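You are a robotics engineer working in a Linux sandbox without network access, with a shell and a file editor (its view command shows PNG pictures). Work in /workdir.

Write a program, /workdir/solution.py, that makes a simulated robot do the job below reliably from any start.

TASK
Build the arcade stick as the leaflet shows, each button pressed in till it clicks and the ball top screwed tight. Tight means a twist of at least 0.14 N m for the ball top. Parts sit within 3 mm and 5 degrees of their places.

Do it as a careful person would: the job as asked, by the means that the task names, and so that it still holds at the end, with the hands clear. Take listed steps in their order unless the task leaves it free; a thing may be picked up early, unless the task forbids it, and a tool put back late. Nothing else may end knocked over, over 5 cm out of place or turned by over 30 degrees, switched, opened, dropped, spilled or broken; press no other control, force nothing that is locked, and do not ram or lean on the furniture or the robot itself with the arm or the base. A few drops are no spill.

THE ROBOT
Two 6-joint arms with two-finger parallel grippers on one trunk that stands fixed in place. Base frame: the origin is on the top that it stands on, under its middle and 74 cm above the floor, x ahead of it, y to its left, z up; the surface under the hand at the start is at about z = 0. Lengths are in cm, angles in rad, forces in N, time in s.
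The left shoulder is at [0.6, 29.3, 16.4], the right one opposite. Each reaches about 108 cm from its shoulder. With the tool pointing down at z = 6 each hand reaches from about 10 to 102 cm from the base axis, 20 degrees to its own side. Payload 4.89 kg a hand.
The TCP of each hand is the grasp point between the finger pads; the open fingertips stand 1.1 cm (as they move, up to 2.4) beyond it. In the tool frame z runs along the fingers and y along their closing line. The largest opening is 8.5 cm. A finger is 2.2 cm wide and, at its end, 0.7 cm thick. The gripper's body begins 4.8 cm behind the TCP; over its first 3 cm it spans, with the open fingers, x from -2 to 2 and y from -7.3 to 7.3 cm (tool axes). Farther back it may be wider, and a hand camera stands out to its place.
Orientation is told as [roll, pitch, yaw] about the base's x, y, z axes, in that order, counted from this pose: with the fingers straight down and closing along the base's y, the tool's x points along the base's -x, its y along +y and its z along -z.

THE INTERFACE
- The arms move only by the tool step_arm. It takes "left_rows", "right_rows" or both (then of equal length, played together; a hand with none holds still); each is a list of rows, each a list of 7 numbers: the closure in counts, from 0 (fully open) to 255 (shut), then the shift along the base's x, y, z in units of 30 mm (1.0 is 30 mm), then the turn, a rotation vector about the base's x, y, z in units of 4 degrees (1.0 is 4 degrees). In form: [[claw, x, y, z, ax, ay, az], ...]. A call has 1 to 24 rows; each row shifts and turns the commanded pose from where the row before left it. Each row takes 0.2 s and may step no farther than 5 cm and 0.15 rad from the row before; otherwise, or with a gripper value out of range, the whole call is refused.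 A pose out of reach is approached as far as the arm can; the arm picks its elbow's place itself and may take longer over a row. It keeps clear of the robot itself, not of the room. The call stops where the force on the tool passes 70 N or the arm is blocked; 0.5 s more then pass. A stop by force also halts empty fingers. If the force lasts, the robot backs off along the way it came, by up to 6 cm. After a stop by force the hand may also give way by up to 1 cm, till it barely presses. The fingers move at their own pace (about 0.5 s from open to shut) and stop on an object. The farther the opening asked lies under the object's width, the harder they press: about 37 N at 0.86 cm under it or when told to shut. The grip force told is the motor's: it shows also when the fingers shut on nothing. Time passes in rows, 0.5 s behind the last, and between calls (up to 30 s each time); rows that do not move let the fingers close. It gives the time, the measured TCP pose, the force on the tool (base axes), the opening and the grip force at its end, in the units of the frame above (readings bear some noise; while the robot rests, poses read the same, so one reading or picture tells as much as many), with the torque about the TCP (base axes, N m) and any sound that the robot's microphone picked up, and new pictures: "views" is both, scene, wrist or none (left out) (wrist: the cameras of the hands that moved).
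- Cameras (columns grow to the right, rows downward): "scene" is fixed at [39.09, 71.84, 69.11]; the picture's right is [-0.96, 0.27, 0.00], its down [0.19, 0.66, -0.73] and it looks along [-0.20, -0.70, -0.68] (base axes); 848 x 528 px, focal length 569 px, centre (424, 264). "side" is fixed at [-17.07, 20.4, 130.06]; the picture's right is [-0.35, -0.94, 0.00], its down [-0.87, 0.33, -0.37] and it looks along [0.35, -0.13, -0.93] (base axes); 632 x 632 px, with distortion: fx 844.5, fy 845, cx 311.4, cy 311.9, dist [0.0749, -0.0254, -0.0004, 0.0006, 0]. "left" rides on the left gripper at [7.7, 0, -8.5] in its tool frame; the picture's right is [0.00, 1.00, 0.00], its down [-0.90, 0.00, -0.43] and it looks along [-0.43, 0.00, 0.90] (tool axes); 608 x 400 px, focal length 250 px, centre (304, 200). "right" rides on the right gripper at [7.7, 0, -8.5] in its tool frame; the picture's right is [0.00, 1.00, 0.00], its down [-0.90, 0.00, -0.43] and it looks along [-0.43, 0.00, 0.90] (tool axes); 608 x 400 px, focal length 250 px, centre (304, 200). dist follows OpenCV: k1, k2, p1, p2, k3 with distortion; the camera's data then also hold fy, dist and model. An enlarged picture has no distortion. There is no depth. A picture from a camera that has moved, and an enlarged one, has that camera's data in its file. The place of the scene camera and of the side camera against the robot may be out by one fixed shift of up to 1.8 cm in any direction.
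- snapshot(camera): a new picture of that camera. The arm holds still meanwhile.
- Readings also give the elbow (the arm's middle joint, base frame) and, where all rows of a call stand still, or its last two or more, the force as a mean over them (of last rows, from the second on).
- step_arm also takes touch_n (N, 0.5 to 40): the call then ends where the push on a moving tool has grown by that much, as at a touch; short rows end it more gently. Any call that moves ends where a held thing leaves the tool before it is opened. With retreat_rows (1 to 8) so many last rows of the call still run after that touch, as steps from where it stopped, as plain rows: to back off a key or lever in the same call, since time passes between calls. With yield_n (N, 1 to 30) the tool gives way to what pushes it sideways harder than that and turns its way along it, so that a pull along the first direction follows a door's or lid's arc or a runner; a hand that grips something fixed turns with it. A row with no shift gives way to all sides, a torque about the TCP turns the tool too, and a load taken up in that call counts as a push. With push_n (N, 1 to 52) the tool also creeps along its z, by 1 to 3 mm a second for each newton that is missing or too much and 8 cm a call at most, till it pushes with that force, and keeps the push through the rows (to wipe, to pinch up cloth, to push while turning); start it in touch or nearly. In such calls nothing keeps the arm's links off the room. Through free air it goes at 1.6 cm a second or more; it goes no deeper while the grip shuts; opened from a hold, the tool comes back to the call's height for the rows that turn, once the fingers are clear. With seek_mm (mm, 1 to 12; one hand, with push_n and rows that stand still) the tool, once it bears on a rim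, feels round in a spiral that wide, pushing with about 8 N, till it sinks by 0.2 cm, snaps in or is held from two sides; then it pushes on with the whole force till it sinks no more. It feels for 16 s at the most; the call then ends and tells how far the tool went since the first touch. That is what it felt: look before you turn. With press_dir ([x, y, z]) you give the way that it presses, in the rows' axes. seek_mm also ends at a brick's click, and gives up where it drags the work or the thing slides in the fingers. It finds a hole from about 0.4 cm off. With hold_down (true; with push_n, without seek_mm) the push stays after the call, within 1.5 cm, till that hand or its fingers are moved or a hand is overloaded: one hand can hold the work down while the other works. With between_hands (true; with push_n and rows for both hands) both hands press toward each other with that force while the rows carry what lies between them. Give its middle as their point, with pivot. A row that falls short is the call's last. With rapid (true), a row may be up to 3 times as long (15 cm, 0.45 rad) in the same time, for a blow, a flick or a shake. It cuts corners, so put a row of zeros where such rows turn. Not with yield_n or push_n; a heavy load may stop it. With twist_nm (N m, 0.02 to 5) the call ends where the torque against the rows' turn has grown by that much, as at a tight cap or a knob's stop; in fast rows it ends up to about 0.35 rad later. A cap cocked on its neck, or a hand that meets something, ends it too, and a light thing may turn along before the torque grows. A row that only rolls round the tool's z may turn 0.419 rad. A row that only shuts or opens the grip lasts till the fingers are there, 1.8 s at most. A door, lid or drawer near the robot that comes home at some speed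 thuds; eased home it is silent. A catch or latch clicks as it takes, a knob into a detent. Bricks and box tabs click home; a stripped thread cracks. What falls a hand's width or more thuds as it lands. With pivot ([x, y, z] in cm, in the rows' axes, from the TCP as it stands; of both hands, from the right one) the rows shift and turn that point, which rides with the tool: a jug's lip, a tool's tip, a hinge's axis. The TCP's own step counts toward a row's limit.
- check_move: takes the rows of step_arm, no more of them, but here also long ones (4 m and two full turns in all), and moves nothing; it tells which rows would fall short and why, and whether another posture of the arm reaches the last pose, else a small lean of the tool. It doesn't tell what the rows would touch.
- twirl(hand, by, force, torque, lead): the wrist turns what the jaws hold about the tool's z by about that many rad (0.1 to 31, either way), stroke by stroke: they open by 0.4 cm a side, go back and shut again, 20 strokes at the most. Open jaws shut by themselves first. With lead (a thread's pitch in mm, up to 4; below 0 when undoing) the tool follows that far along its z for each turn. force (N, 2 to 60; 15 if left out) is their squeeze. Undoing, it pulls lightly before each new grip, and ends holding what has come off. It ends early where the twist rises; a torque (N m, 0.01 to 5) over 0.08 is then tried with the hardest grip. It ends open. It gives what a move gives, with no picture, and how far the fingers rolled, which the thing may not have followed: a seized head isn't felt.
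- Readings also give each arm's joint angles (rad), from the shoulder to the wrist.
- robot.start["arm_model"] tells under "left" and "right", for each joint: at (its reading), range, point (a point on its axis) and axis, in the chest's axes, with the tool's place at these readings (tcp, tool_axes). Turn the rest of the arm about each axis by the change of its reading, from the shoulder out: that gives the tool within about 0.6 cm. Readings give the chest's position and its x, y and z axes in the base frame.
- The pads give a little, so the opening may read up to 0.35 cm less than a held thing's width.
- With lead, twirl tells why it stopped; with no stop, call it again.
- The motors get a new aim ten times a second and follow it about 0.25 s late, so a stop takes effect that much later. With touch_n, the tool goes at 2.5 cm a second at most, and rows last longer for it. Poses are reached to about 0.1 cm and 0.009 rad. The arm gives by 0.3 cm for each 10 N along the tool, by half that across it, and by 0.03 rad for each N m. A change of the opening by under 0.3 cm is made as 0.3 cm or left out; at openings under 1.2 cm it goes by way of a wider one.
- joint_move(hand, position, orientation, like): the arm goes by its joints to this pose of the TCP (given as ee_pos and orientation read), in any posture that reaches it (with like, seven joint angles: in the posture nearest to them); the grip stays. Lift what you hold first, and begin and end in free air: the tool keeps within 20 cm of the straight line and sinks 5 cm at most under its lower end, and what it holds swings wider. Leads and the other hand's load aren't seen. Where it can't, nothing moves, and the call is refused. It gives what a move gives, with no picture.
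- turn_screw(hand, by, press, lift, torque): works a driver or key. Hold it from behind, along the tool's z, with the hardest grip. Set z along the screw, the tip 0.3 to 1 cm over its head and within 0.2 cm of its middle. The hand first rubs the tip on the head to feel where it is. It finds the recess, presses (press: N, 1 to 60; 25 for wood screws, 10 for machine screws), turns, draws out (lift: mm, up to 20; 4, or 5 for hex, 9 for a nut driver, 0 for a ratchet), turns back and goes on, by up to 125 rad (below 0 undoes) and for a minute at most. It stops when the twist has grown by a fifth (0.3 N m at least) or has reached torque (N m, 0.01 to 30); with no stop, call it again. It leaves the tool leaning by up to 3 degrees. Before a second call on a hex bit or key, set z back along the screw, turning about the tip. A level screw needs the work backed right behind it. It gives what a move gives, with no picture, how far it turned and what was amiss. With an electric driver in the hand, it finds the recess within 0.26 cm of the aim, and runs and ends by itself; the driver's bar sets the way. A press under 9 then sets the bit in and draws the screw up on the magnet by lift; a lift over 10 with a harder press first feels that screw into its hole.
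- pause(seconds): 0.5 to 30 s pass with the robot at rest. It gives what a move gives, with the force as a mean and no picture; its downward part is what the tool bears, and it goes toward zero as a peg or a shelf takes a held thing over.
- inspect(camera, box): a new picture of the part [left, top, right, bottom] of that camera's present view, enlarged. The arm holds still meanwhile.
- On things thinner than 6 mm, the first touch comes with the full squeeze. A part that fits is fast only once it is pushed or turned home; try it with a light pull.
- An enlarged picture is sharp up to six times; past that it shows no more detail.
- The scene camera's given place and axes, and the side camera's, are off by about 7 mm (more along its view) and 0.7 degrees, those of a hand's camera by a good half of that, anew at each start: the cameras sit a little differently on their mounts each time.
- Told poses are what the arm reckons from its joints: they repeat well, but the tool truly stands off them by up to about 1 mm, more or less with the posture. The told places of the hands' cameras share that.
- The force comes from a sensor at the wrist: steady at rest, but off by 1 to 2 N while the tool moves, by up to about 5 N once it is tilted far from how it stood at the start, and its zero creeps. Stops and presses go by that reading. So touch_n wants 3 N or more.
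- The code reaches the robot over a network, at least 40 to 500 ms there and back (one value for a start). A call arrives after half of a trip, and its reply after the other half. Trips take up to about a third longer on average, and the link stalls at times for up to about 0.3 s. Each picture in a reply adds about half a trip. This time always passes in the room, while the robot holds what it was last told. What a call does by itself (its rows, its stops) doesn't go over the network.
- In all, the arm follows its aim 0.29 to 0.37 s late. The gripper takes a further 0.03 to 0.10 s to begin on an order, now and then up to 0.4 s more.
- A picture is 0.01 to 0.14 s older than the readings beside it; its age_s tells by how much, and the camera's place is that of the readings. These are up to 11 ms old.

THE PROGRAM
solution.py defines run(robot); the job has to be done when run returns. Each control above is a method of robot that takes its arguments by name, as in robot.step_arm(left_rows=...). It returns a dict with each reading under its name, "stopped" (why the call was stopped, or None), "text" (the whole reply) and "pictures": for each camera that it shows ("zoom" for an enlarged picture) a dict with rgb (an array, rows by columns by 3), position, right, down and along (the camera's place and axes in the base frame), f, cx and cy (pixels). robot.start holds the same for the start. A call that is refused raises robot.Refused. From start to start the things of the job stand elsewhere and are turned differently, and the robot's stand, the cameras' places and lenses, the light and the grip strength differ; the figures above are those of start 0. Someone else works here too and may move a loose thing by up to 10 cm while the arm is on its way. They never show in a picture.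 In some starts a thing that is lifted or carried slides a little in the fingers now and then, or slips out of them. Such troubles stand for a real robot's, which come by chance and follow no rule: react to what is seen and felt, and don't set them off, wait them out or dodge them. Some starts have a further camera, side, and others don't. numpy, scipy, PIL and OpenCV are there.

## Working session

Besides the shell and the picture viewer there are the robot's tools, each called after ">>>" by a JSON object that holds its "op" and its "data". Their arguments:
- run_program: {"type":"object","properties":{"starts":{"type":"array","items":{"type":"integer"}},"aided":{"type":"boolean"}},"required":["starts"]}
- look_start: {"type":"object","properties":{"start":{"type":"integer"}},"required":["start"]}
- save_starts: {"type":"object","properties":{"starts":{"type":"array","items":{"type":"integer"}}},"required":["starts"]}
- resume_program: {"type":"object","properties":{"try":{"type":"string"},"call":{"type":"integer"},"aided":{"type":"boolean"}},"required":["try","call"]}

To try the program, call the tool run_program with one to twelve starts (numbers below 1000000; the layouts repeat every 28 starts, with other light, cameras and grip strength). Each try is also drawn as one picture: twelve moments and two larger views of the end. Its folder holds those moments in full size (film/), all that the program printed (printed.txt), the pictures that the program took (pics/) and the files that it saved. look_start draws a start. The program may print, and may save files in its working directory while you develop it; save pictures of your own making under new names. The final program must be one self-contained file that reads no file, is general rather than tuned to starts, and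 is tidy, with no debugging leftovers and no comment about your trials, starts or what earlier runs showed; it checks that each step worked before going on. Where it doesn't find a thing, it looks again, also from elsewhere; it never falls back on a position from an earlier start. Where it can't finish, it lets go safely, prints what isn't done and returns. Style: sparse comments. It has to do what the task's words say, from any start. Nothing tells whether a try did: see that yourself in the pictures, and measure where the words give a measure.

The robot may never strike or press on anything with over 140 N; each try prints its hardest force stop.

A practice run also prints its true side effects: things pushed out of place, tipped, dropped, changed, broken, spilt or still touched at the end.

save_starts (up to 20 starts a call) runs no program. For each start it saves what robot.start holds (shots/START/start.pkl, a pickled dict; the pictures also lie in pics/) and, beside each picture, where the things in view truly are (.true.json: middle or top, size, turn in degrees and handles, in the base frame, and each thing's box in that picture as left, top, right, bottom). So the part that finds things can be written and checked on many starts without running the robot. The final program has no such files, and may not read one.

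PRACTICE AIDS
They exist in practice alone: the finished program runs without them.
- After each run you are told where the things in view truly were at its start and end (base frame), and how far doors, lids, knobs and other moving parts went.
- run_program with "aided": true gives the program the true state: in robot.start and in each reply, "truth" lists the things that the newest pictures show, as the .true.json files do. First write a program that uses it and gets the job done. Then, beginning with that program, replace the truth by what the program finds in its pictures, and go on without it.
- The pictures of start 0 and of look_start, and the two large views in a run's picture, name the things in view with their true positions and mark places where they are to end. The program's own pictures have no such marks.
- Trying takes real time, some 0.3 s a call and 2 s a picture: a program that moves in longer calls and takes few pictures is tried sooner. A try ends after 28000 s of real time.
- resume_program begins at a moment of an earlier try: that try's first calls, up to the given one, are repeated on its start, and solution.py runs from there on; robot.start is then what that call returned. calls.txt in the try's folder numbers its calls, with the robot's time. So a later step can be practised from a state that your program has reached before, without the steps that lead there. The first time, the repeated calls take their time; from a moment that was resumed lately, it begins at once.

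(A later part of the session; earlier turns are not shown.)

>>> {"op": "run_program", "data": {"starts": [32,33,34,35,36,39,40,41,42,44], "aided": true}}

```text
start 32: the program crashed; ended at 31 s after 23 calls; force stops 0; side effects: none; picture: runs/017_start32/film.png
truly, at the start (base frame, cm): arcade stick case middle [26.8, 8.1, 4.3], turned -86.0 degrees; shaft sleeve middle [26.5, 39.4, 1.6], turned -100.0 degrees; dust washer middle [25.6, 34.1, 1.7], turned -100.0 degrees; large red button middle [31.2, -18.8, 1.9], turned -86.0 degrees; large yellow button middle [31.7, -24.4, 1.9], turned -86.0 degrees; large green button middle [25.0, -13.7, 1.9], turned -86.0 degrees; large blue button middle [25.9, -24.8, 1.9], turned -86.0 degrees; large orange button middle [23.6, -18.9, 1.9], turned 37.0 degrees; large purple button middle [30.8, -13.2, 1.9], turned -86.0 degrees; small white button middle [31.0, 30.3, 1.9], turned -100.0 degrees; small teal button middle [32.0, 36.2, 1.9], turned -100.0 degrees; ball top middle [24.7, 29.0, 2.3], turned -100.0 degrees; button tray middle [28.7, -19.0, 1.5], turned -86.0 degrees; arcade stick leaflet middle [52.8, 1.4, 13.3], turned -78.0 degrees; lever tray middle [28.5, 33.8, 1.5], turned -100.0 degrees; orange t-shirt middle [29.8, -43.0, 3.0], its own corners (two of the hem, then the upper outer ends) [[22.1, -41.0, 0.2], [28.8, -45.9, 0.5], [28.6, -51.6, 0.1], [24.3, -34.1, 0.1]], the middle of its top edge [39.6, -45.5, 0.9], 18% lying open
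truly, at the end (base frame, cm): arcade stick case middle [26.8, 8.1, 4.3], turned -86.0 degrees; shaft sleeve middle [26.5, 39.4, 1.6], turned -100.0 degrees; dust washer middle [25.6, 34.1, 1.7], turned -100.0 degrees; large red button middle [31.2, -18.8, 1.9], turned -86.0 degrees; large yellow button middle [31.7, -24.4, 1.9], turned -86.0 degrees; large green button middle [25.0, -13.7, 1.9], turned -86.0 degrees; large blue button middle [25.9, -24.8, 1.9], turned -86.0 degrees; large orange button middle [23.6, -18.9, 1.9], turned 37.0 degrees; large purple button middle [30.8, -13.2, 1.9], turned -86.0 degrees; small white button middle [31.0, 30.3, 1.9], turned -100.0 degrees; small teal button middle [32.0, 36.2, 1.9], turned -100.0 degrees; ball top middle [24.7, 29.0, 2.3], turned -100.0 degrees; lever tray middle [28.5, 33.8, 1.5], turned -100.0 degrees; yellow cloth middle [29.0, 58.6, 1.6], its own corners [[26.5, 65.5, 0.1], [21.4, 57.2, 0.1], [34.4, 46.7, 0.1], [38.4, 64.5, 0.1]], 34% lying open; arcade stick leaflet middle [52.8, 1.4, 13.3], turned -78.0 degrees
Traceback (most recent call last):
  File "solution.py", line 1107, in run
    _run(_Robot(robot))
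    ~~~~^^^^^^^^^^^^^^^
  File "solution.py", line 1036, in run
    Builder(robot).build()
    ~~~~~~~~~~~~~~~~~~~~^^
  File "solution.py", line 1080, in g
    try: r = f(s, *a, **k)
             ~^^^^^^^^^^^^
  File "solution.py", line 1020, in build
    self.use(self.hands[0])
    ~~~~~~~~^^^^^^^^^^^^^^^
  File "solution.py", line 708, in use
    self.calibrate()
    ~~~~~~~~~~~~~~^^
  File "solution.py", line 1080, in g
    try: r = f(s, *a, **k)
             ~^^^^^^^^^^^^
  File "solution.py", line 747, in calibrate
    raise Setback("the %s camera could not be calibrated" % hand.side)
<run_path>.Setback: the right camera could not be calibrated

start 33: the program ran to its end; ended at 583 s after 325 calls; force stops 0; side effects: none; picture: runs/017_start33/film.png
truly, at the start (base frame, cm): arcade stick case middle [24.8, 6.0, 4.3], turned -102.0 degrees; shaft sleeve middle [25.0, 38.2, 1.6], turned -90.0 degrees; dust washer middle [25.0, 32.8, 1.7], turned -90.0 degrees; large red button middle [30.6, -19.0, 1.9], turned -90.0 degrees; large yellow button middle [30.6, -24.6, 1.9], turned -90.0 degrees; large green button middle [24.8, -13.4, 1.9], turned -90.0 degrees; large blue button middle [24.8, -24.6, 1.9], turned -90.0 degrees; large orange button middle [24.8, -19.0, 1.9], turned -90.0 degrees; large purple button middle [30.6, -13.4, 1.9], turned -90.0 degrees; small white button middle [31.0, 30.0, 1.9], turned -90.0 degrees; small teal button middle [31.8, 36.6, 1.9], turned 125.0 degrees; ball top middle [25.0, 27.6, 2.3], turned -90.0 degrees; arcade stick leaflet middle [51.7, -0.3, 13.3], turned -95.0 degrees; button tray middle [28.0, -19.0, 1.5], turned -90.0 degrees; lever tray middle [28.0, 33.0, 1.5], turned -90.0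 degrees; orange t-shirt middle [29.8, -43.0, 3.0], its own corners (two of the hem, then the upper outer ends) [[22.1, -41.0, 0.2], [28.8, -45.9, 0.5], [28.6, -51.6, 0.1], [24.3, -34.1, 0.1]], the middle of its top edge [39.6, -45.5, 0.9], 18% lying open
truly, at the end (base frame, cm): arcade stick case middle [18.9, 9.5, 4.3], turned -103.0 degrees; shaft sleeve middle [20.0, 17.2, 6.4], turned -90.0 degrees; dust washer middle [20.0, 17.1, 5.3], turned -136.0 degrees; large red button middle [19.5, 8.5, 4.6], turned -126.0 degrees; large yellow button middle [19.9, 4.7, 4.6], turned -90.0 degrees; large green button middle [18.9, 1.2, 4.6], turned -125.0 degrees; large blue button middle [15.8, 9.7, 4.6], turned -125.0 degrees; large orange button middle [16.2, 6.0, 4.6], turned -90.0 degrees; large purple button middle [15.2, 2.4, 4.6], turned -90.0 degrees; small white button middle [24.9, 9.6, 4.6], turned -85.0 degrees; small teal button middle [24.1, 6.2, 4.6], turned 124.0 degrees; ball top middle [20.0, 17.2, 9.3], turned -34.0 degrees; lever tray middle [28.0, 33.0, 1.5], turned -90.0 degrees; arcade stick leaflet middle [51.7, -0.3, 13.3], turned -95.0 degrees; button tray middle [28.0, -19.0, 1.5], turned -90.0 degrees; yellow cloth middle [29.0, 58.6, 1.6], its own corners [[26.5, 65.5, 0.1], [21.4, 57.2, 0.1], [34.4, 46.7, 0.1], [38.4, 64.5, 0.1]], 34% lying open

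start 34: the program ran to its end; ended at 544 s after 308 calls; force stops 0; side effects: none; picture: runs/017_start34/film.png
truly, at the start (base frame, cm): arcade stick case middle [26.6, 8.0, 4.3], turned -99.0 degrees; shaft sleeve middle [27.2, 37.1, 1.6], turned -49.0 degrees; dust washer middle [25.0, 32.8, 1.7], turned -90.0 degrees; large red button middle [30.2, -18.6, 1.9], turned -88.0 degrees; large yellow button middle [30.4, -24.2, 1.9], turned -88.0 degrees; large green button middle [24.2, -13.2, 1.9], turned -88.0 degrees; large blue button middle [24.7, -24.4, 1.9], turned -88.0 degrees; large orange button middle [23.1, -18.8, 1.9], turned -167.0 degrees; large purple button middle [30.0, -13.0, 1.9], turned -88.0 degrees; small white button middle [31.0, 30.0, 1.9], turned -90.0 degrees; small teal button middle [31.6, 40.5, 1.9], turned 91.0 degrees; ball top middle [25.0, 27.6, 2.3], turned -90.0 degrees; arcade stick leaflet middle [52.1, 14.6, 13.3], turned -94.0 degrees; lever tray middle [28.0, 33.0, 1.5], turned -90.0 degrees; button tray middle [27.6, -18.7, 1.5], turned -88.0 degrees; orange t-shirt middle [29.8, -43.0, 3.0], its own corners (two of the hem, then the upper outer ends) [[22.1, -41.0, 0.2], [28.8, -45.9, 0.5], [28.6, -51.6, 0.1], [24.3, -34.1, 0.1]], the middle of its top edge [39.6, -45.5, 0.9], 18% lying open
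truly, at the end (base frame, cm): arcade stick case middle [26.5, 8.0, 4.3], turned -99.0 degrees; shaft sleeve middle [27.1, 15.8, 6.4], turned -35.0 degrees; dust washer middle [27.1, 15.7, 5.3], turned -135.0 degrees; large red button middle [27.2, 7.1, 4.6], turned -54.0 degrees; large yellow button middle [27.8, 3.3, 4.6], turned -87.0 degrees; large green button middle [27.0, -0.3, 4.6], turned -110.0 degrees; large blue button middle [23.4, 8.1, 4.6], turned -75.0 degrees; large orange button middle [24.0, 4.3, 4.6], turned -165.0 degrees; large purple button middle [23.2, 0.7, 4.6], turned -86.0 degrees; small white button middle [32.5, 8.5, 4.6], turned -92.0 degrees; small teal button middle [31.9, 5.1, 4.6], turned 92.0 degrees; ball top middle [27.1, 15.8, 9.3], turned -33.0 degrees; lever tray middle [28.0, 33.0, 1.5], turned -90.0 degrees; arcade stick leaflet middle [52.1, 14.6, 13.3], turned -94.0 degrees; button tray middle [27.6, -18.7, 1.5], turned -88.0 degrees; yellow cloth middle [29.0, 58.6, 1.6], its own corners [[26.5, 65.5, 0.1], [21.4, 57.2, 0.1], [34.4, 46.7, 0.1], [38.4, 64.5, 0.1]], 34% lying open

start 35: the program ran to its end; ended at 536 s after 338 calls; force stops 0; side effects: none; picture: runs/017_start35/film.png
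truly, at the start (base frame, cm): arcade stick case middle [23.1, 8.0, 4.3], turned 178.0 degrees; shaft sleeve middle [25.1, 42.3, 1.6], turned -88.0 degrees; dust washer middle [25.3, 36.9, 1.7], turned -88.0 degrees; large red button middle [30.5, -13.9, 1.9], turned -86.0 degrees; large yellow button middle [30.9, -19.5, 1.9], turned -86.0 degrees; large green button middle [22.9, -9.4, 1.9], turned 21.0 degrees; large blue button middle [25.1, -19.8, 1.9], turned -86.0 degrees; large orange button middle [24.8, -14.2, 1.9], turned -86.0 degrees; large purple button middle [30.2, -8.3, 1.9], turned -86.0 degrees; small white button middle [31.4, 34.3, 1.9], turned -88.0 degrees; small teal button middle [31.7, 38.9, 1.9], turned -107.0 degrees; ball top middle [25.5, 31.7, 2.3], turned -88.0 degrees; arcade stick leaflet middle [50.7, 18.1, 13.3], turned -92.0 degrees; button tray middle [27.9, -14.0, 1.5], turned -86.0 degrees; lever tray middle [28.3, 37.2, 1.5], turned -88.0 degrees; orange t-shirt middle [29.8, -38.0, 3.0], its own corners (two of the hem, then the upper outer ends) [[22.1, -36.0, 0.2], [28.8, -40.9, 0.5], [28.6, -46.6, 0.1], [24.3, -29.1, 0.1]], the middle of its top edge [39.6, -40.5, 0.9], 18% lying open
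truly, at the end (base frame, cm): arcade stick case middle [23.1, 7.9, 4.3], turned 178.0 degrees; shaft sleeve middle [30.9, 8.2, 6.4], turned -90.0 degrees; dust washer middle [30.9, 8.2, 5.3], turned -134.0 degrees; large red button middle [22.3, 7.1, 4.6], turned -51.0 degrees; large yellow button middle [18.7, 6.0, 4.6], turned -91.0 degrees; large green button middle [15.0, 6.3, 4.6], turned 44.0 degrees; large blue button middle [22.8, 11.0, 4.6], turned -50.0 degrees; large orange button middle [19.2, 9.9, 4.6], turned -90.0 degrees; large purple button middle [15.5, 10.2, 4.6], turned -91.0 degrees; small white button middle [24.3, 2.0, 4.6], turned -122.0 degrees; small teal button middle [20.9, 2.1, 4.6], turned -110.0 degrees; ball top middle [30.9, 8.2, 9.3], turned -33.0 degrees; arcade stick leaflet middle [50.7, 18.1, 13.3], turned -92.0 degrees; button tray middle [27.9, -14.0, 1.5], turned -86.0 degrees; lever tray middle [28.3, 37.2, 1.5], turned -88.0 degrees
the large purple button is not where it was

start 36: the program ran to its end; ended at 583 s after 335 calls; force stops 0; side effects: none; picture: runs/017_start36/film.png
truly, at the start (base frame, cm): arcade stick case middle [24.0, 7.2, 4.3], turned 73.0 degrees; shaft sleeve middle [26.3, 37.8, 1.6], turned 147.0 degrees; dust washer middle [25.0, 32.8, 1.7], turned -90.0 degrees; large red button middle [30.6, -19.0, 1.9], turned -90.0 degrees; large yellow button middle [30.6, -24.6, 1.9], turned -90.0 degrees; large green button middle [24.8, -13.4, 1.9], turned -90.0 degrees; large blue button middle [24.8, -24.6, 1.9], turned -90.0 degrees; large orange button middle [24.8, -19.0, 1.9], turned -90.0 degrees; large purple button middle [30.6, -13.4, 1.9], turned -90.0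 degrees; small white button middle [31.0, 30.0, 1.9], turned -90.0 degrees; small teal button middle [31.0, 36.0, 1.9], turned -90.0 degrees; ball top middle [25.0, 27.6, 2.3], turned -90.0 degrees; arcade stick leaflet middle [54.4, -1.6, 13.3], turned -93.0 degrees; button tray middle [28.0, -19.0, 1.5], turned -90.0 degrees; lever tray middle [28.0, 33.0, 1.5], turned -90.0 degrees; orange t-shirt middle [29.8, -43.0, 3.0], its own corners (two of the hem, then the upper outer ends) [[22.1, -41.0, 0.2], [28.8, -45.9, 0.5], [28.6, -51.6, 0.1], [24.3, -34.1, 0.1]], the middle of its top edge [39.6, -45.5, 0.9], 18% lying open
truly, at the end (base frame, cm): arcade stick case middle [23.9, 7.1, 4.3], turned 72.0 degrees; shaft sleeve middle [22.1, -0.5, 6.4], turned 146.0 degrees; dust washer middle [22.2, -0.5, 5.3], turned -137.0 degrees; large red button middle [23.4, 8.1, 4.6], turned -125.0 degrees; large yellow button middle [23.3, 11.9, 4.6], turned -88.0 degrees; large green button middle [24.6, 15.4, 4.6], turned -127.0 degrees; large blue button middle [27.0, 6.5, 4.6], turned -125.0 degrees; large orange button middle [26.9, 10.3, 4.6], turned -90.0 degrees; large purple button middle [28.2, 13.8, 4.6], turned -91.0 degrees; small white button middle [17.9, 7.5, 4.6], turned -84.0 degrees; small teal button middle [19.0, 10.8, 4.6], turned -83.0 degrees; ball top middle [22.1, -0.5, 9.3], turned -34.0 degrees; button tray middle [28.0, -19.0, 1.5], turned -90.0 degrees; arcade stick leaflet middle [54.4, -1.6, 13.3], turned -93.0 degrees; lever tray middle [28.0, 33.0, 1.5], turned -90.0 degrees; orange t-shirt middle [29.8, -43.0, 3.0], its own corners (two of the hem, then the upper outer ends) [[22.1, -41.0, 0.2], [28.8, -45.9, 0.5], [28.6, -51.6, 0.1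], [24.3, -34.1, 0.1]], the middle of its top edge [39.6, -45.5, 0.9], 18% lying open

start 39: the program ran to its end; ended at 555 s after 342 calls; force stops 0; side effects: none; picture: runs/017_start39/film.png
truly, at the start (base frame, cm): arcade stick case middle [26.4, 6.6, 4.3], turned -76.0 degrees; shaft sleeve middle [25.2, 40.8, 1.6], turned -75.0 degrees; dust washer middle [25.0, 32.8, 1.7], turned -90.0 degrees; large red button middle [30.6, -19.0, 1.9], turned -90.0 degrees; large yellow button middle [30.6, -24.6, 1.9], turned -90.0 degrees; large green button middle [24.8, -13.4, 1.9], turned -90.0 degrees; large blue button middle [24.8, -24.6, 1.9], turned -90.0 degrees; large orange button middle [24.8, -19.0, 1.9], turned -90.0 degrees; large purple button middle [30.6, -13.4, 1.9], turned -90.0 degrees; small white button middle [31.0, 30.0, 1.9], turned -90.0 degrees; small teal button middle [28.8, 38.3, 1.9], turned 74.0 degrees; ball top middle [25.0, 27.6, 2.3], turned -90.0 degrees; arcade stick leaflet middle [53.8, 16.1, 13.3], turned -103.0 degrees; game board middle [58.0, 23.0, 58.6], turned -90.0 degrees; button tray middle [28.0, -19.0, 1.5], turned -90.0 degrees; lever tray middle [28.0, 33.0, 1.5], turned -90.0 degrees
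truly, at the end (base frame, cm): arcade stick case middle [26.3, 6.6, 4.3], turned -76.0 degrees; shaft sleeve middle [23.8, 14.1, 6.4], turned -70.0 degrees; dust washer middle [23.8, 14.0, 5.3], turned -134.0 degrees; large red button middle [27.3, 6.0, 4.6], turned -124.0 degrees; large yellow button middle [29.3, 2.8, 4.6], turned -84.0 degrees; large green button middle [30.0, -0.8, 4.6], turned -124.0 degrees; large blue button middle [23.4, 5.5, 4.6], turned -121.0 degrees; large orange button middle [25.5, 2.3, 4.6], turned -93.0 degrees; large purple button middle [26.2, -1.4, 4.6], turned -88.0 degrees; small white button middle [31.6, 9.4, 4.6], turned -90.0 degrees; small teal button middle [32.4, 6.1, 4.6], turned 76.0 degrees; ball top middle [23.8, 14.0, 9.3], turned -126.0 degrees; lever tray middle [28.0, 33.0, 1.5], turned -90.0 degrees; arcade stick leaflet middle [53.8, 16.1, 13.3], turned -103.0 degrees; button tray middle [28.0, -19.0, 1.5], turned -90.0 degrees
the large yellow button is not where it was

start 40: the program ran to its end; ended at 608 s after 376 calls; force stops 0; side effects: stick ball is still touched; picture: runs/017_start40/film.png
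truly, at the start (base frame, cm): arcade stick case middle [23.1, 4.1, 4.3], turned 159.0 degrees; shaft sleeve middle [22.3, 39.0, 1.6], turned 160.0 degrees; dust washer middle [25.3, 32.0, 1.7], turned -86.0 degrees; large red button middle [30.6, -19.0, 1.9], turned -90.0 degrees; large yellow button middle [30.6, -24.6, 1.9], turned -90.0 degrees; large green button middle [24.8, -13.4, 1.9], turned -90.0 degrees; large blue button middle [24.8, -24.6, 1.9], turned -90.0 degrees; large orange button middle [24.8, -19.0, 1.9], turned -90.0 degrees; large purple button middle [30.6, -13.4, 1.9], turned -90.0 degrees; small white button middle [31.5, 29.6, 1.9], turned -86.0 degrees; small teal button middle [31.6, 34.2, 1.9], turned -100.0 degrees; ball top middle [25.7, 26.8, 2.3], turned -86.0 degrees; arcade stick leaflet middle [51.5, 10.0, 13.3], turned -85.0 degrees; game board middle [58.0, 23.0, 58.6], turned -90.0 degrees; heat sink middle [58.0, 25.0, 58.5], turned -90.0 degrees; button tray middle [28.0, -19.0, 1.5], turned -90.0 degrees
truly, at the end (base frame, cm): arcade stick case middle [23.1, 4.1, 4.3], turned 159.0 degrees; shaft sleeve middle [30.6, 1.9, 6.4], turned 137.0 degrees; dust washer middle [30.6, 2.0, 5.3], turned -40.0 degrees; large red button middle [22.1, 3.7, 4.6], turned -124.0 degrees; large yellow button middle [18.3, 3.8, 4.6], turned -90.0 degrees; large green button middle [14.9, 5.4, 4.6], turned -125.0 degrees; large blue button middle [23.8, 7.2, 4.6], turned -135.0 degrees; large orange button middle [20.0, 7.3, 4.6], turned -89.0 degrees; large purple button middle [16.7, 8.9, 4.6], turned -89.0 degrees; small white button middle [22.3, -1.8, 4.6], turned -139.0 degrees; small teal button middle [19.2, -0.6, 4.6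], turned -100.0 degrees; ball top middle [30.6, 1.7, 10.3], turned -162.0 degrees; arcade stick leaflet middle [51.5, 10.0, 13.3], turned -85.0 degrees; button tray middle [28.0, -19.0, 1.5], turned -90.0 degrees; lever tray middle [28.3, 32.4, 1.5], turned -86.0 degrees
the ball top slipped out of the fingers
the ball top would not go into place

start 41: the program ran to its end; ended at 623 s after 351 calls; force stops 0; side effects: none; picture: runs/017_start41/film.png
truly, at the start (base frame, cm): arcade stick case middle [26.2, -1.5, 4.3], turned 24.0 degrees; shaft sleeve middle [32.1, 31.0, 1.6], turned 108.0 degrees; dust washer middle [25.0, 22.8, 1.7], turned -90.0 degrees; large red button middle [31.2, -27.9, 1.9], turned -81.0 degrees; large yellow button middle [32.1, -33.5, 1.9], turned -81.0 degrees; large green button middle [25.3, -22.6, 1.9], turned -87.0 degrees; large blue button middle [26.4, -34.4, 1.9], turned -81.0 degrees; large orange button middle [25.5, -28.9, 1.9], turned -81.0 degrees; large purple button middle [30.3, -22.4, 1.9], turned -81.0 degrees; small white button middle [31.0, 20.0, 1.9], turned -90.0 degrees; small teal button middle [31.0, 26.0, 1.9], turned -90.0 degrees; ball top middle [25.0, 17.6, 2.3], turned -90.0 degrees; arcade stick leaflet middle [53.0, -3.0, 13.3], turned -90.0 degrees; button tray middle [28.6, -28.3, 1.5], turned -81.0 degrees; orange t-shirt middle [29.8, -53.0, 3.0], its own corners (two of the hem, then the upper outer ends) [[22.1, -51.0, 0.2], [28.8, -55.9, 0.5], [28.6, -61.6, 0.1], [24.3, -44.1, 0.1]], the middle of its top edge [39.6, -55.5, 0.9], 18% lying open; lever tray middle [28.0, 23.0, 1.5], turned -90.0 degrees
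truly, at the end (base frame, cm): arcade stick case middle [26.0, -1.8, 4.3], turned 24.0 degrees; shaft sleeve middle [19.2, -5.5, 6.4], turned 113.0 degrees; dust washer middle [19.2, -5.6, 5.3], turned -135.0 degrees; large red button middle [26.4, -0.7, 4.6], turned -45.0 degrees; large yellow button middle [29.2, 1.9, 4.6], turned -144.0 degrees; large green button middle [32.6, 3.2, 4.6], turned -90.0 degrees; large blue button middle [27.7, -4.4, 4.6], turned -58.0 degrees; large orange button middle [30.4, -1.8, 4.6], turned -80.0 degrees; large purple button middle [33.9, -0.5, 4.6], turned -80.0 degrees; small white button middle [22.3, 2.9, 4.6], turned -89.0 degrees; small teal button middle [25.4, 4.3, 4.6], turned -89.0 degrees; ball top middle [19.2, -5.5, 9.3], turned -34.0 degrees; button tray middle [28.6, -28.3, 1.5], turned -81.0 degrees; lever tray middle [28.0, 23.0, 1.5], turned -90.0 degrees; arcade stick leaflet middle [53.0, -3.0, 13.3], turned -90.0 degrees
the large yellow button is not where it was

start 42: the program ran to its end; ended at 594 s after 317 calls; force stops 0; side effects: none; picture: runs/017_start42/film.png
truly, at the start (base frame, cm): arcade stick case middle [29.6, 8.1, 4.3], turned 93.0 degrees; shaft sleeve middle [26.8, 38.5, 1.6], turned -81.0 degrees; dust washer middle [25.9, 32.4, 1.7], turned -90.0 degrees; large red button middle [31.1, -19.0, 1.9], turned -89.0 degrees; large yellow button middle [31.2, -24.6, 1.9], turned -89.0 degrees; large green button middle [25.2, -13.5, 1.9], turned -89.0 degrees; large blue button middle [25.4, -24.7, 1.9], turned -89.0 degrees; large orange button middle [25.3, -19.1, 1.9], turned -89.0 degrees; large purple button middle [31.0, -13.4, 1.9], turned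 -89.0 degrees; small white button middle [31.9, 29.6, 1.9], turned -90.0 degrees; small teal button middle [32.0, 35.6, 1.9], turned -90.0 degrees; ball top middle [25.9, 27.2, 2.3], turned -90.0 degrees; arcade stick leaflet middle [53.2, 0.4, 13.3], turned -93.0 degrees; game board middle [58.0, 23.0, 58.6], turned -90.0 degrees; button tray middle [28.5, -19.0, 1.5], turned -89.0 degrees; lever tray middle [28.9, 32.6, 1.5], turned -90.0 degrees
truly, at the end (base frame, cm): arcade stick case middle [29.4, 8.0, 4.3], turned 92.0 degrees; shaft sleeve middle [30.3, 0.2, 6.4], turned -79.0 degrees; dust washer middle [30.3, 0.3, 5.3], turned -137.0 degrees; large red button middle [28.6, 8.8, 4.6], turned -126.0 degrees; large yellow button middle [27.3, 12.3, 4.6], turned -89.0 degrees; large green button middle [27.4, 16.0, 4.6], turned -127.0 degrees; large blue button middle [32.5, 8.5, 4.6], turned -124.0 degrees; large orange button middle [31.2, 12.1, 4.6], turned -91.0 degrees; large purple button middle [31.3, 15.8, 4.6], turned -91.0 degrees; small white button middle [23.7, 6.4, 4.6], turned -88.0 degrees; small teal button middle [23.6, 9.8, 4.6], turned -91.0 degrees; ball top middle [30.3, 0.2, 9.3], turned -35.0 degrees; arcade stick leaflet middle [53.2, 0.4, 13.3], turned -93.0 degrees; button tray middle [28.5, -19.0, 1.5], turned -89.0 degrees; lever tray middle [28.9, 32.6, 1.5], turned -90.0 degrees; orange t-shirt middle [29.8, -43.0, 3.0], its own corners (two of the hem, then the upper outer ends) [[22.1, -41.0, 0.2], [28.8, -45.9, 0.5], [28.6, -51.6, 0.1], [24.3, -34.1, 0.1]], the middle of its top edge [39.6, -45.5, 0.9], 18% lying open

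start 44: the program ran to its end; ended at 583 s after 340 calls; force stops 0; side effects: none; picture: runs/017_start44/film.png
truly, at the start (base frame, cm): arcade stick case middle [28.8, 3.5, 4.3], turned 97.0 degrees; shaft sleeve middle [29.7, 38.0, 1.2], turned -169.0 degrees; dust washer middle [25.0, 27.8, 1.7], turned -90.0 degrees; large red button middle [30.6, -24.0, 1.9], turned -90.0 degrees; large yellow button middle [30.6, -29.6, 1.9], turned -90.0 degrees; large green button middle [23.3, -18.0, 1.9], turned 44.0 degrees; large blue button middle [24.8, -29.6, 1.9], turned -90.0 degrees; large orange button middle [24.8, -24.0, 1.9], turned -90.0 degrees; large purple button middle [30.6, -18.4, 1.9], turned -90.0 degrees; small white button middle [31.0, 25.0, 1.9], turned -90.0 degrees; small teal button middle [32.8, 32.4, 1.9], turned 164.0 degrees; ball top middle [25.0, 22.6, 2.3], turned -90.0 degrees; arcade stick leaflet middle [54.3, 11.9, 13.3], turned -86.0 degrees; game board middle [58.0, 18.0, 58.6], turned -90.0 degrees; button tray middle [28.0, -24.0, 1.5], turned -90.0 degrees; lever tray middle [28.0, 28.0, 1.5], turned -90.0 degrees
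truly, at the end (base frame, cm): arcade stick case middle [28.6, 3.3, 4.3], turned 96.0 degrees; shaft sleeve middle [30.0, -4.4, 6.4], turned -163.0 degrees; dust washer middle [30.0, -4.3, 5.3], turned -137.0 degrees; large red button middle [27.7, 4.0, 4.6], turned -129.0 degrees; large yellow button middle [26.2, 7.5, 4.6], turned -89.0 degrees; large green button middle [26.0, 11.2, 4.6], turned 49.0 degrees; large blue button middle [31.7, 4.0, 4.6], turned -56.0 degrees; large orange button middle [30.1, 7.5, 4.6], turned -89.0 degrees; large purple button middle [29.9, 11.2, 4.6], turned -89.0 degrees; small white button middle [23.0, 1.3, 4.6], turned -85.0 degrees; small teal button middle [22.6, 4.7, 4.6], turned 160.0 degrees; ball top middle [30.0, -4.4, 9.3], turned -33.0 degrees; button tray middle [28.0, -24.0, 1.5], turned -90.0 degrees; arcade stick leaflet middle [54.3, 11.9, 13.3], turned -86.0 degrees; lever tray middle [28.0, 28.0, 1.5], turned -90.0 degrees
```

```bash
cd /workdir && cat dev/v1.py
```

```text
"""Builds the arcade stick: eight buttons, then the shaft sleeve, the dust washer and the ball top.

Lengths are in cm. Things are found by fitting their edges in the hand cameras' pictures.
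"""
from dataclasses import dataclass

import cv2
import numpy as np
from scipy.optimize import least_squares
from scipy.spatial.transform import Rotation

UP = np.array([0.0, 0.0, 1.0])
TOOL_DOWN = np.diag([-1.0, 1.0, -1.0])
PANEL_Z = 5.2
TRAY_Z = 0.4
SHAFT_TOP = 8.6
CARRY_Z = 9.8
SHAFT = (-7.8, -0.6)
SEAT_Z = 3.0
CASE_HALF = np.array([13.0, 8.5])
LEAFLET_X = 39.0
BENCH = ((2.0, -58.0), (48.0, 58.0))


@dataclass(frozen=True)
class Shape:
    """A turned part, measured up from its foot. Without drums it is a ball."""
    width: float
    height: float
    pinch: float        # the height at which it is taken
    bite: float         # how far the fingertips go past that
    drums: tuple = ()   # (radius, bottom, top), the body first
    rings: tuple = ()   # (radius, height) of the edges that show


def button_shape(radius):
    body, rim, cap = radius - 0.195, radius - 0.079, radius - 0.395
    return Shape(2 * radius, 3.1, 2.35, 0.5, ((body, 0.06, 2.15), (rim, 2.15, 2.5), (cap, 2.5, 2.86)),
                 ((body, 0.06), (radius, 2.15), (rim, 2.5), (cap, 2.5), (cap, 2.86)))


LARGE = button_shape(1.65)
SMALL = button_shape(1.35)
SLEEVE = Shape(1.27, 2.4, 1.8, 0.6, ((0.635, 0.0, 2.4),), ((0.635, 0.0), (0.635, 2.4), (0.495, 2.4)))
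WASHER = Shape(3.8, 0.2, 0.1, 0.4, ((1.87, 0.0, 0.2),), ((1.89, 0.0), (1.87, 0.2), (0.725, 0.2)))
BALL = Shape(3.48, 3.34, 1.6, 0.9)


@dataclass(frozen=True)
class Part:
    name: str
    shape: Shape
    place: tuple
    hue: float = None
    seat: float = SEAT_Z


# The leaflet's order, and each part's place on the panel (x away from the lever, y toward the label).
PARTS = (
    Part("small white button", SMALL, (-1.4, 5.8)),
    Part("small teal button", SMALL, (2.0, 5.8), 184),
    Part("large red button", LARGE, (0.8, 0.8), 2),
    Part("large yellow button", LARGE, (4.4, 2.0), 51),
    Part("large green button", LARGE, (8.1, 1.8), 130),
    Part("large blue button", LARGE, (0.4, -3.1), 221),
    Part("large orange button", LARGE, (4.0, -1.9), 26),
    Part("large purple button", LARGE, (7.7, -2.1), 271),
    Part("shaft sleeve", SLEEVE, SHAFT, None, PANEL_Z),
    Part("dust washer", WASHER, SHAFT, None, PANEL_Z),
    Part("ball top", BALL, SHAFT, 2, 7.65),
)
BUTTONS = PARTS[:8]


# ---------------------------------------------------------------- geometry

def turn(vector):
    return Rotation.from_rotvec(vector).as_matrix()


def yawed(angle):
    return turn([0.0, 0.0, angle])


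def leaning(yaw, pitch):
    """A turn of the hand from pointing down; the pitch is about its closing line and lifts the camera."""
    return yawed(yaw) @ turn([0.0, pitch, 0.0])


def unit(vector):
    return vector / np.maximum(np.linalg.norm(vector, axis=-1, keepdims=True), 1e-9)


def at(point, z):
    return np.array([point[0], point[1], z], float)


def wrapped(angle):
    return (angle + np.pi) % (2 * np.pi) - np.pi


def tip_reach(opening):
    """How far the fingertips stand beyond the TCP."""
    return float(np.interp(opening, [0, 1.2, 2.2, 3.2, 4.2, 5.2, 6.5, 8.5],
                           [2.4, 2.43, 2.4, 2.34, 2.22, 2.05, 1.77, 1.07]))


def hand_boxes(opening):
    """Boxes around the palm and the fingers, in the tool's frame."""
    half, tip = opening / 2, tip_reach(opening)
    boxes = [((-3.8, -4.0, -14), (3.8, 4.0, -7.0))]
    for side in (-1, 1):
        for depth, inner, outer, back, front in ((1.22, half + 0.03, half + 0.9, tip - 4, tip + 0.1),
                                                 (0.95, half + 0.5, half + 1.7, tip - 5, tip - 0.8),
                                                 (2.1, half - 0.1, half + 2.6, tip - 7, tip - 3.5),
                                                 (2.1, 1.0, half + 4.5, -9, tip - 6.0)):
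            low, high = sorted((side * inner, side * outer))
            boxes.append(((-depth, low, back), (depth, high, front)))
    return boxes


def hand_points(opening):
    """Points all over the hand, its camera and the wrist."""
    boxes = hand_boxes(opening) + [((5.5, -2.2, -11), (10, 2.2, -6.5)), ((-5.5, -5.5, -30), (5.5, 5.5, -17))]
    return np.concatenate([np.stack(np.meshgrid(*np.linspace(low, high, 5).T), -1).reshape(-1, 3)
                           for low, high in boxes])


@dataclass
class Pose:
    origin: np.ndarray
    axes: np.ndarray

    def out(self, local):
        return self.origin + np.asarray(local, float) @ self.axes.T

    def into(self, world):
        return (np.asarray(world, float) - self.origin) @ self.axes

    def times(self, other):
        return Pose(self.out(other.origin), self.axes @ other.axes)

    def relative(self, other):
        return Pose(self.into(other.origin), self.axes.T @ other.axes)

    @property
    def tilt(self):
        return float(np.arccos(np.clip(self.axes[2, 2], -1, 1)))

    @property
    def yaw(self):
        return float(np.arctan2(self.axes[1, 0], self.axes[0, 0]))


def standing(point, z):
    return Pose(at(point, z), np.eye(3))


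def circle(centre, radius, spacing):
    angle = np.linspace(0, 2 * np.pi, max(12, int(2 * np.pi * radius / spacing)), endpoint=False)
    radial = np.stack([np.cos(angle), np.sin(angle), 0 * angle], 1)
    return np.asarray(centre, float) + radius * radial, np.cross(UP, radial)


def line(start, end, spacing):
    start, end = np.asarray(start, float), np.asarray(end, float)
    count = max(1, int(np.linalg.norm(end - start) / spacing))
    points = start + np.outer((np.arange(count) + 0.5) / count, end - start)
    return points, np.tile(unit(end - start), (count, 1))


def joined(edges):
    return np.concatenate([e[0] for e in edges]), np.concatenate([e[1] for e in edges])


def behind(shape, points, eye, margin):
    """Which points the part hides from the eye; all in the part's frame."""
    ray = eye - points
    if shape is BALL:
        start = points - (shape.height - shape.width / 2) * UP
        t = np.clip(-(start * ray).sum(1) / (ray * ray).sum(1), 0, 1)
        return np.linalg.norm(start + t[:, None] * ray, axis=1) < shape.width / 2 + margin
    rise = np.where(np.abs(ray[:, 2]) < 1e-6, 1e-6, ray[:, 2])
    nearest = -(points[:, :2] * ray[:, :2]).sum(1) / np.maximum((ray[:, :2] ** 2).sum(1), 1e-9)
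    hidden = np.zeros(len(points), bool)
    for radius, bottom, top in shape.drums:
        ends = (np.array([[bottom - margin], [top + margin]]) - points[:, 2]) / rise
        enter, leave = np.maximum(ends.min(0), 0), ends.max(0)
        t = np.clip(nearest, enter, leave)
        gap = np.linalg.norm(points[:, :2] + t[:, None] * ray[:, :2], axis=1)
        hidden |= (enter < leave) & (gap < radius + margin)
    return hidden


def part_edges(shape, pose, eye, spacing=0.1):
    """Points and tangents on the edges of a part that the eye sees."""
    eye = pose.into(eye)
    spacing *= min(1.0, shape.width / 2.5)
    if shape is BALL:
        radius = shape.width / 2
        centre = (shape.height - radius) * UP
        sight, sine = unit(eye - centre), radius / np.linalg.norm(eye - centre)
        across = unit(np.cross(sight, [0.3, 1.0, 0.1]))
        frame = np.stack([across, np.cross(sight, across), sight])
        points, tangents = circle(radius * sine * UP, radius * np.sqrt(1 - sine ** 2), spacing)
        return pose.out(centre + points @ frame), tangents @ frame @ pose.axes.T
    edges = [circle(z * UP, radius, spacing) for radius, z in shape.rings]
    radius, bottom, top = shape.drums[0]
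    bearing, distance = np.arctan2(eye[1], eye[0]), np.hypot(eye[0], eye[1])
    for side in (-1, 1) if distance > radius * 1.2 else ():
        angle = bearing + side * np.arccos(radius / distance)
        rim = radius * np.array([np.cos(angle), np.sin(angle)])
        edges.append(line(at(rim, bottom), at(rim, top), spacing))
    points, tangents = joined(edges)
    seen = ~behind(shape, points, eye, -0.006)
    return pose.out(points[seen]), tangents[seen] @ pose.axes.T


def panel_edges(filled, spacing):
    """The panel's print, rim and open holes, in the case's frame (z = 0 on the panel)."""
    edges = [circle(at(b.place, 0), b.shape.width / 2 - 0.12, spacing) for b in BUTTONS if b not in filled]
    centre = at(SHAFT, 0)
    edges.append(circle(centre, 2.7, spacing * 1.5))
    for quarter in range(4):
        corners = centre + np.array([[3.05, -0.53, 0], [3.92, 0, 0], [3.05, 0.53, 0]]) @ yawed(quarter * np.pi / 2)
        for start, end in zip(corners, np.roll(corners, 1, 0)):
            edges.append(line(0.88 * start + 0.12 * end, 0.12 * start + 0.88 * end, spacing * 0.7))
    for y in (-4.9, -5.85, -8.15, 8.15):
        edges.append(line([-12, y, 0], [12, y, 0], spacing * 4))
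    for x in (-12.65, 12.65):
        edges.append(line([x, -4.5, 0], [x, 7.5, 0], spacing * 4))
    return joined(edges)


# ---------------------------------------------------------------- pictures

def edge_field(image, blur, floor):
    """The edges' normals as doubled angles, with a length near 1 on a clear edge; and their strength."""
    smooth = cv2.GaussianBlur(np.sqrt(image.astype(np.float32) / 255 + 0.02), (0, 0), blur)
    gx, gy = (cv2.Sobel(smooth, cv2.CV_32F, dx, 1 - dx, scale=blur / 8) for dx in (1, 0))
    strength = (gx * gx + gy * gy).sum(2)
    field = np.dstack([(gx * gx - gy * gy).sum(2), 2 * (gx * gy).sum(2)])
    return field / (strength + floor ** 2)[..., None], np.sqrt(strength)


def sample(image, pixels):
    flat = pixels.astype(np.float32).reshape(len(pixels), -1, 2)
    values = cv2.remap(image, flat[..., 0], flat[..., 1], cv2.INTER_LINEAR)
    return values.reshape(pixels.shape[:-1] + image.shape[2:])


def doubled(normals):
    return np.stack([normals[:, 0] ** 2 - normals[:, 1] ** 2, 2 * normals[:, 0] * normals[:, 1]], 1)


class View:
    """A hand camera's picture, with the camera's place put right by its mount error."""

    def __init__(self, picture, mount, tool, opening):
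        self.rgb = picture["rgb"]
        self.f = float(picture["f"])
        self.centre = np.array([picture["cx"], picture["cy"]], float) - 0.5
        axes = np.stack([picture["right"], picture["down"], picture["along"]], 1)
        self.told = Pose(np.array(picture["position"], float), Rotation.from_matrix(axes).as_matrix())
        self.tool, self.opening = tool, opening
        self.covers = []
        self.fields = {}
        self.remount(mount)

    def remount(self, mount):
        self.camera = self.told.times(Pose(mount[:3], turn(mount[3:])))
        self.eye = self.camera.origin

    def project(self, points):
        local = self.camera.into(points)
        return self.centre + self.f * local[..., :2] / np.maximum(local[..., 2:], 0.5)

    def on_plane(self, pixels, z):
        flat = (np.asarray(pixels, float) - self.centre) / self.f
        rays = np.concatenate([flat, np.ones(flat.shape[:-1] + (1,))], -1) @ self.camera.axes.T
        return self.eye + rays * (z - self.eye[2]) / np.minimum(rays[..., 2:], -1e-3)

    def scale(self, point):
        """Pixels a centimetre at that point."""
        return self.f / max(self.camera.into(point)[2], 3.0)

    def field(self, blur):
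        if blur not in self.fields:
            self.fields[blur] = edge_field(self.rgb, blur, 0.012)
        return self.fields[blur]

    def sees(self, points, covers=True):
        """Which points lie in the picture and not behind the hand or what it holds."""
        pixels = self.project(points)
        seen = ((pixels > 3) & (pixels < np.array(self.rgb.shape[1::-1]) - 4)).all(1)
        local = self.tool.into(points)
        ray = self.tool.into(self.eye) - local
        ray[np.abs(ray) < 1e-6] = 1e-6
        for low, high in hand_boxes(self.opening):
            a, b = (low - local) / ray, (high - local) / ray
            seen &= np.maximum(np.minimum(a, b).max(1), 0) > np.maximum(a, b).min(1)
        for shape, pose in self.covers if covers else ():
            seen &= ~behind(shape, pose.into(points), pose.into(self.eye), 0.1)
        return seen

    def outline(self, points, tangents, covers=True):
        """The seen points, their pixels and their normals in the picture."""
        seen = self.sees(points, covers)
        points = points[seen]
        pixels = self.project(points)
        along = unit(self.project(points + 0.02 * tangents[seen]) - pixels)
        return points, pixels, np.stack([-along[:, 1], along[:, 0]], 1)

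    def find_edges(self, pixels, normals, reach):
        """For each pixel, the offset along its normal to the best edge within reach, and a weight."""
        blur = 1.0 if reach < 7 else 2.0
        field, strength = self.field(blur)
        steps = np.arange(-reach - blur, reach + blur + 0.01, blur / 2)
        track = pixels[:, None] + steps[:, None] * normals[:, None]
        agree = np.clip((sample(field, track) * doubled(normals)[:, None]).sum(2), 0, 1)
        power = sample(strength, track)
        peak = (power[:, 1:-1] >= power[:, :-2]) & (power[:, 1:-1] > power[:, 2:])
        merit = peak * (agree ** 3 * power ** 0.3 * np.exp(-(steps / reach) ** 2))[:, 1:-1]
        rows, best = np.arange(len(pixels)), merit.argmax(1) + 1
        before, here, after = (power[rows, best + k] for k in (-1, 0, 1))
        shift = np.clip((after - before) / np.maximum(2 * (2 * here - before - after), 1e-9), -0.5, 0.5)
        weight = (merit[rows, best - 1] > 0) * np.clip(agree[rows, best] * 1.6 - 0.5, 0, 1)
        return steps[best] + shift * blur / 2, weight

    def best_shift(self, pixels, normals, reach):
        """The shift of a whole outline, within reach, that lays it best on the picture's edges."""
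        blur = 1.0 if reach < 16 else 2.0
        grid = np.arange(-reach, reach + 0.01, max(blur, reach / 20))
        shifts = np.stack(np.meshgrid(grid, grid), -1).reshape(-1, 2)
        keep = slice(None, None, max(1, len(pixels) // 120))
        values = sample(self.field(blur)[0], pixels[keep, None] + shifts)
        return shifts[(values * doubled(normals[keep])[:, None]).sum((0, 2)).argmax()]


@dataclass
class Fit:
    pose: Pose
    quality: float = 0.0
    count: int = 0
    matches: tuple = None


def fit_edges(view, model, pose, slack, search=0.0, frame=None, covers=True):
    """Moves a pose until the model's edges lie on the picture's.

    slack says how freely it may shift along and turn about the frame's axes.
    """
    frame = np.eye(3) if frame is None else frame
    slack = np.maximum(slack, 1e-5)
    moved = np.zeros(6)
    fit = Fit(pose)
    for stage, reach in enumerate(([search] if search else []) + [0.2, 0.12, 0.08, 0.05, 0.05, 0.0]):
        points, pixels, normals = view.outline(*model(fit.pose), covers)
        if len(points) < 15:
            return Fit(pose)
        scale = view.scale(points.mean(0))
        if search and stage == 0:
            offsets, weight = normals @ view.best_shift(pixels, normals, reach * scale), np.ones(len(points))
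        else:
            offsets, weight = view.find_edges(pixels, normals, max(2.0, (reach or 0.05) * scale))
        if not reach:
            close = weight * (np.abs(offsets) < max(0.9, 0.03 * scale))
            matches = fit.pose.into(points), pixels + offsets[:, None] * normals, normals, close
            return Fit(fit.pose, float(close.mean()), len(points), matches)
        arms = points - fit.pose.origin
        motions = [np.tile(axis, (len(points), 1)) for axis in frame.T] + [np.cross(axis, arms) for axis in frame.T]
        slopes = np.stack([((view.project(points + 1e-3 * m) - pixels) * normals).sum(1) / 1e-3 for m in motions], 1)
        noise, step = max(0.5, 0.25 * reach * scale), np.zeros(6)
        for round_ in range(5):
            trust = weight / (1 + ((offsets - slopes @ step) / (noise * max(1, 3 - round_))) ** 2)
            weighted = slopes.T * trust * min(1.0, 30 / len(points)) / noise ** 2
            step = np.linalg.solve(weighted @ slopes + np.diag(slack ** -2), weighted @ offsets - moved / slack ** 2)
        moved += step
        fit = Fit(Pose(fit.pose.origin + frame @ step[:3], turn(frame @ step[3:]) @ fit.pose.axes))


def fit_part(view, shape, pose, slack, search=0.0, frame=None, floor=-1.0):
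    """Fits a part's pose; what lies under the floor is taken to be hidden."""
    def model(guess):
        points, tangents = part_edges(shape, guess, view.eye)
        return points[points[:, 2] > floor], tangents[points[:, 2] > floor]

    return fit_edges(view, model, pose, slack, search, frame, covers=False)
```

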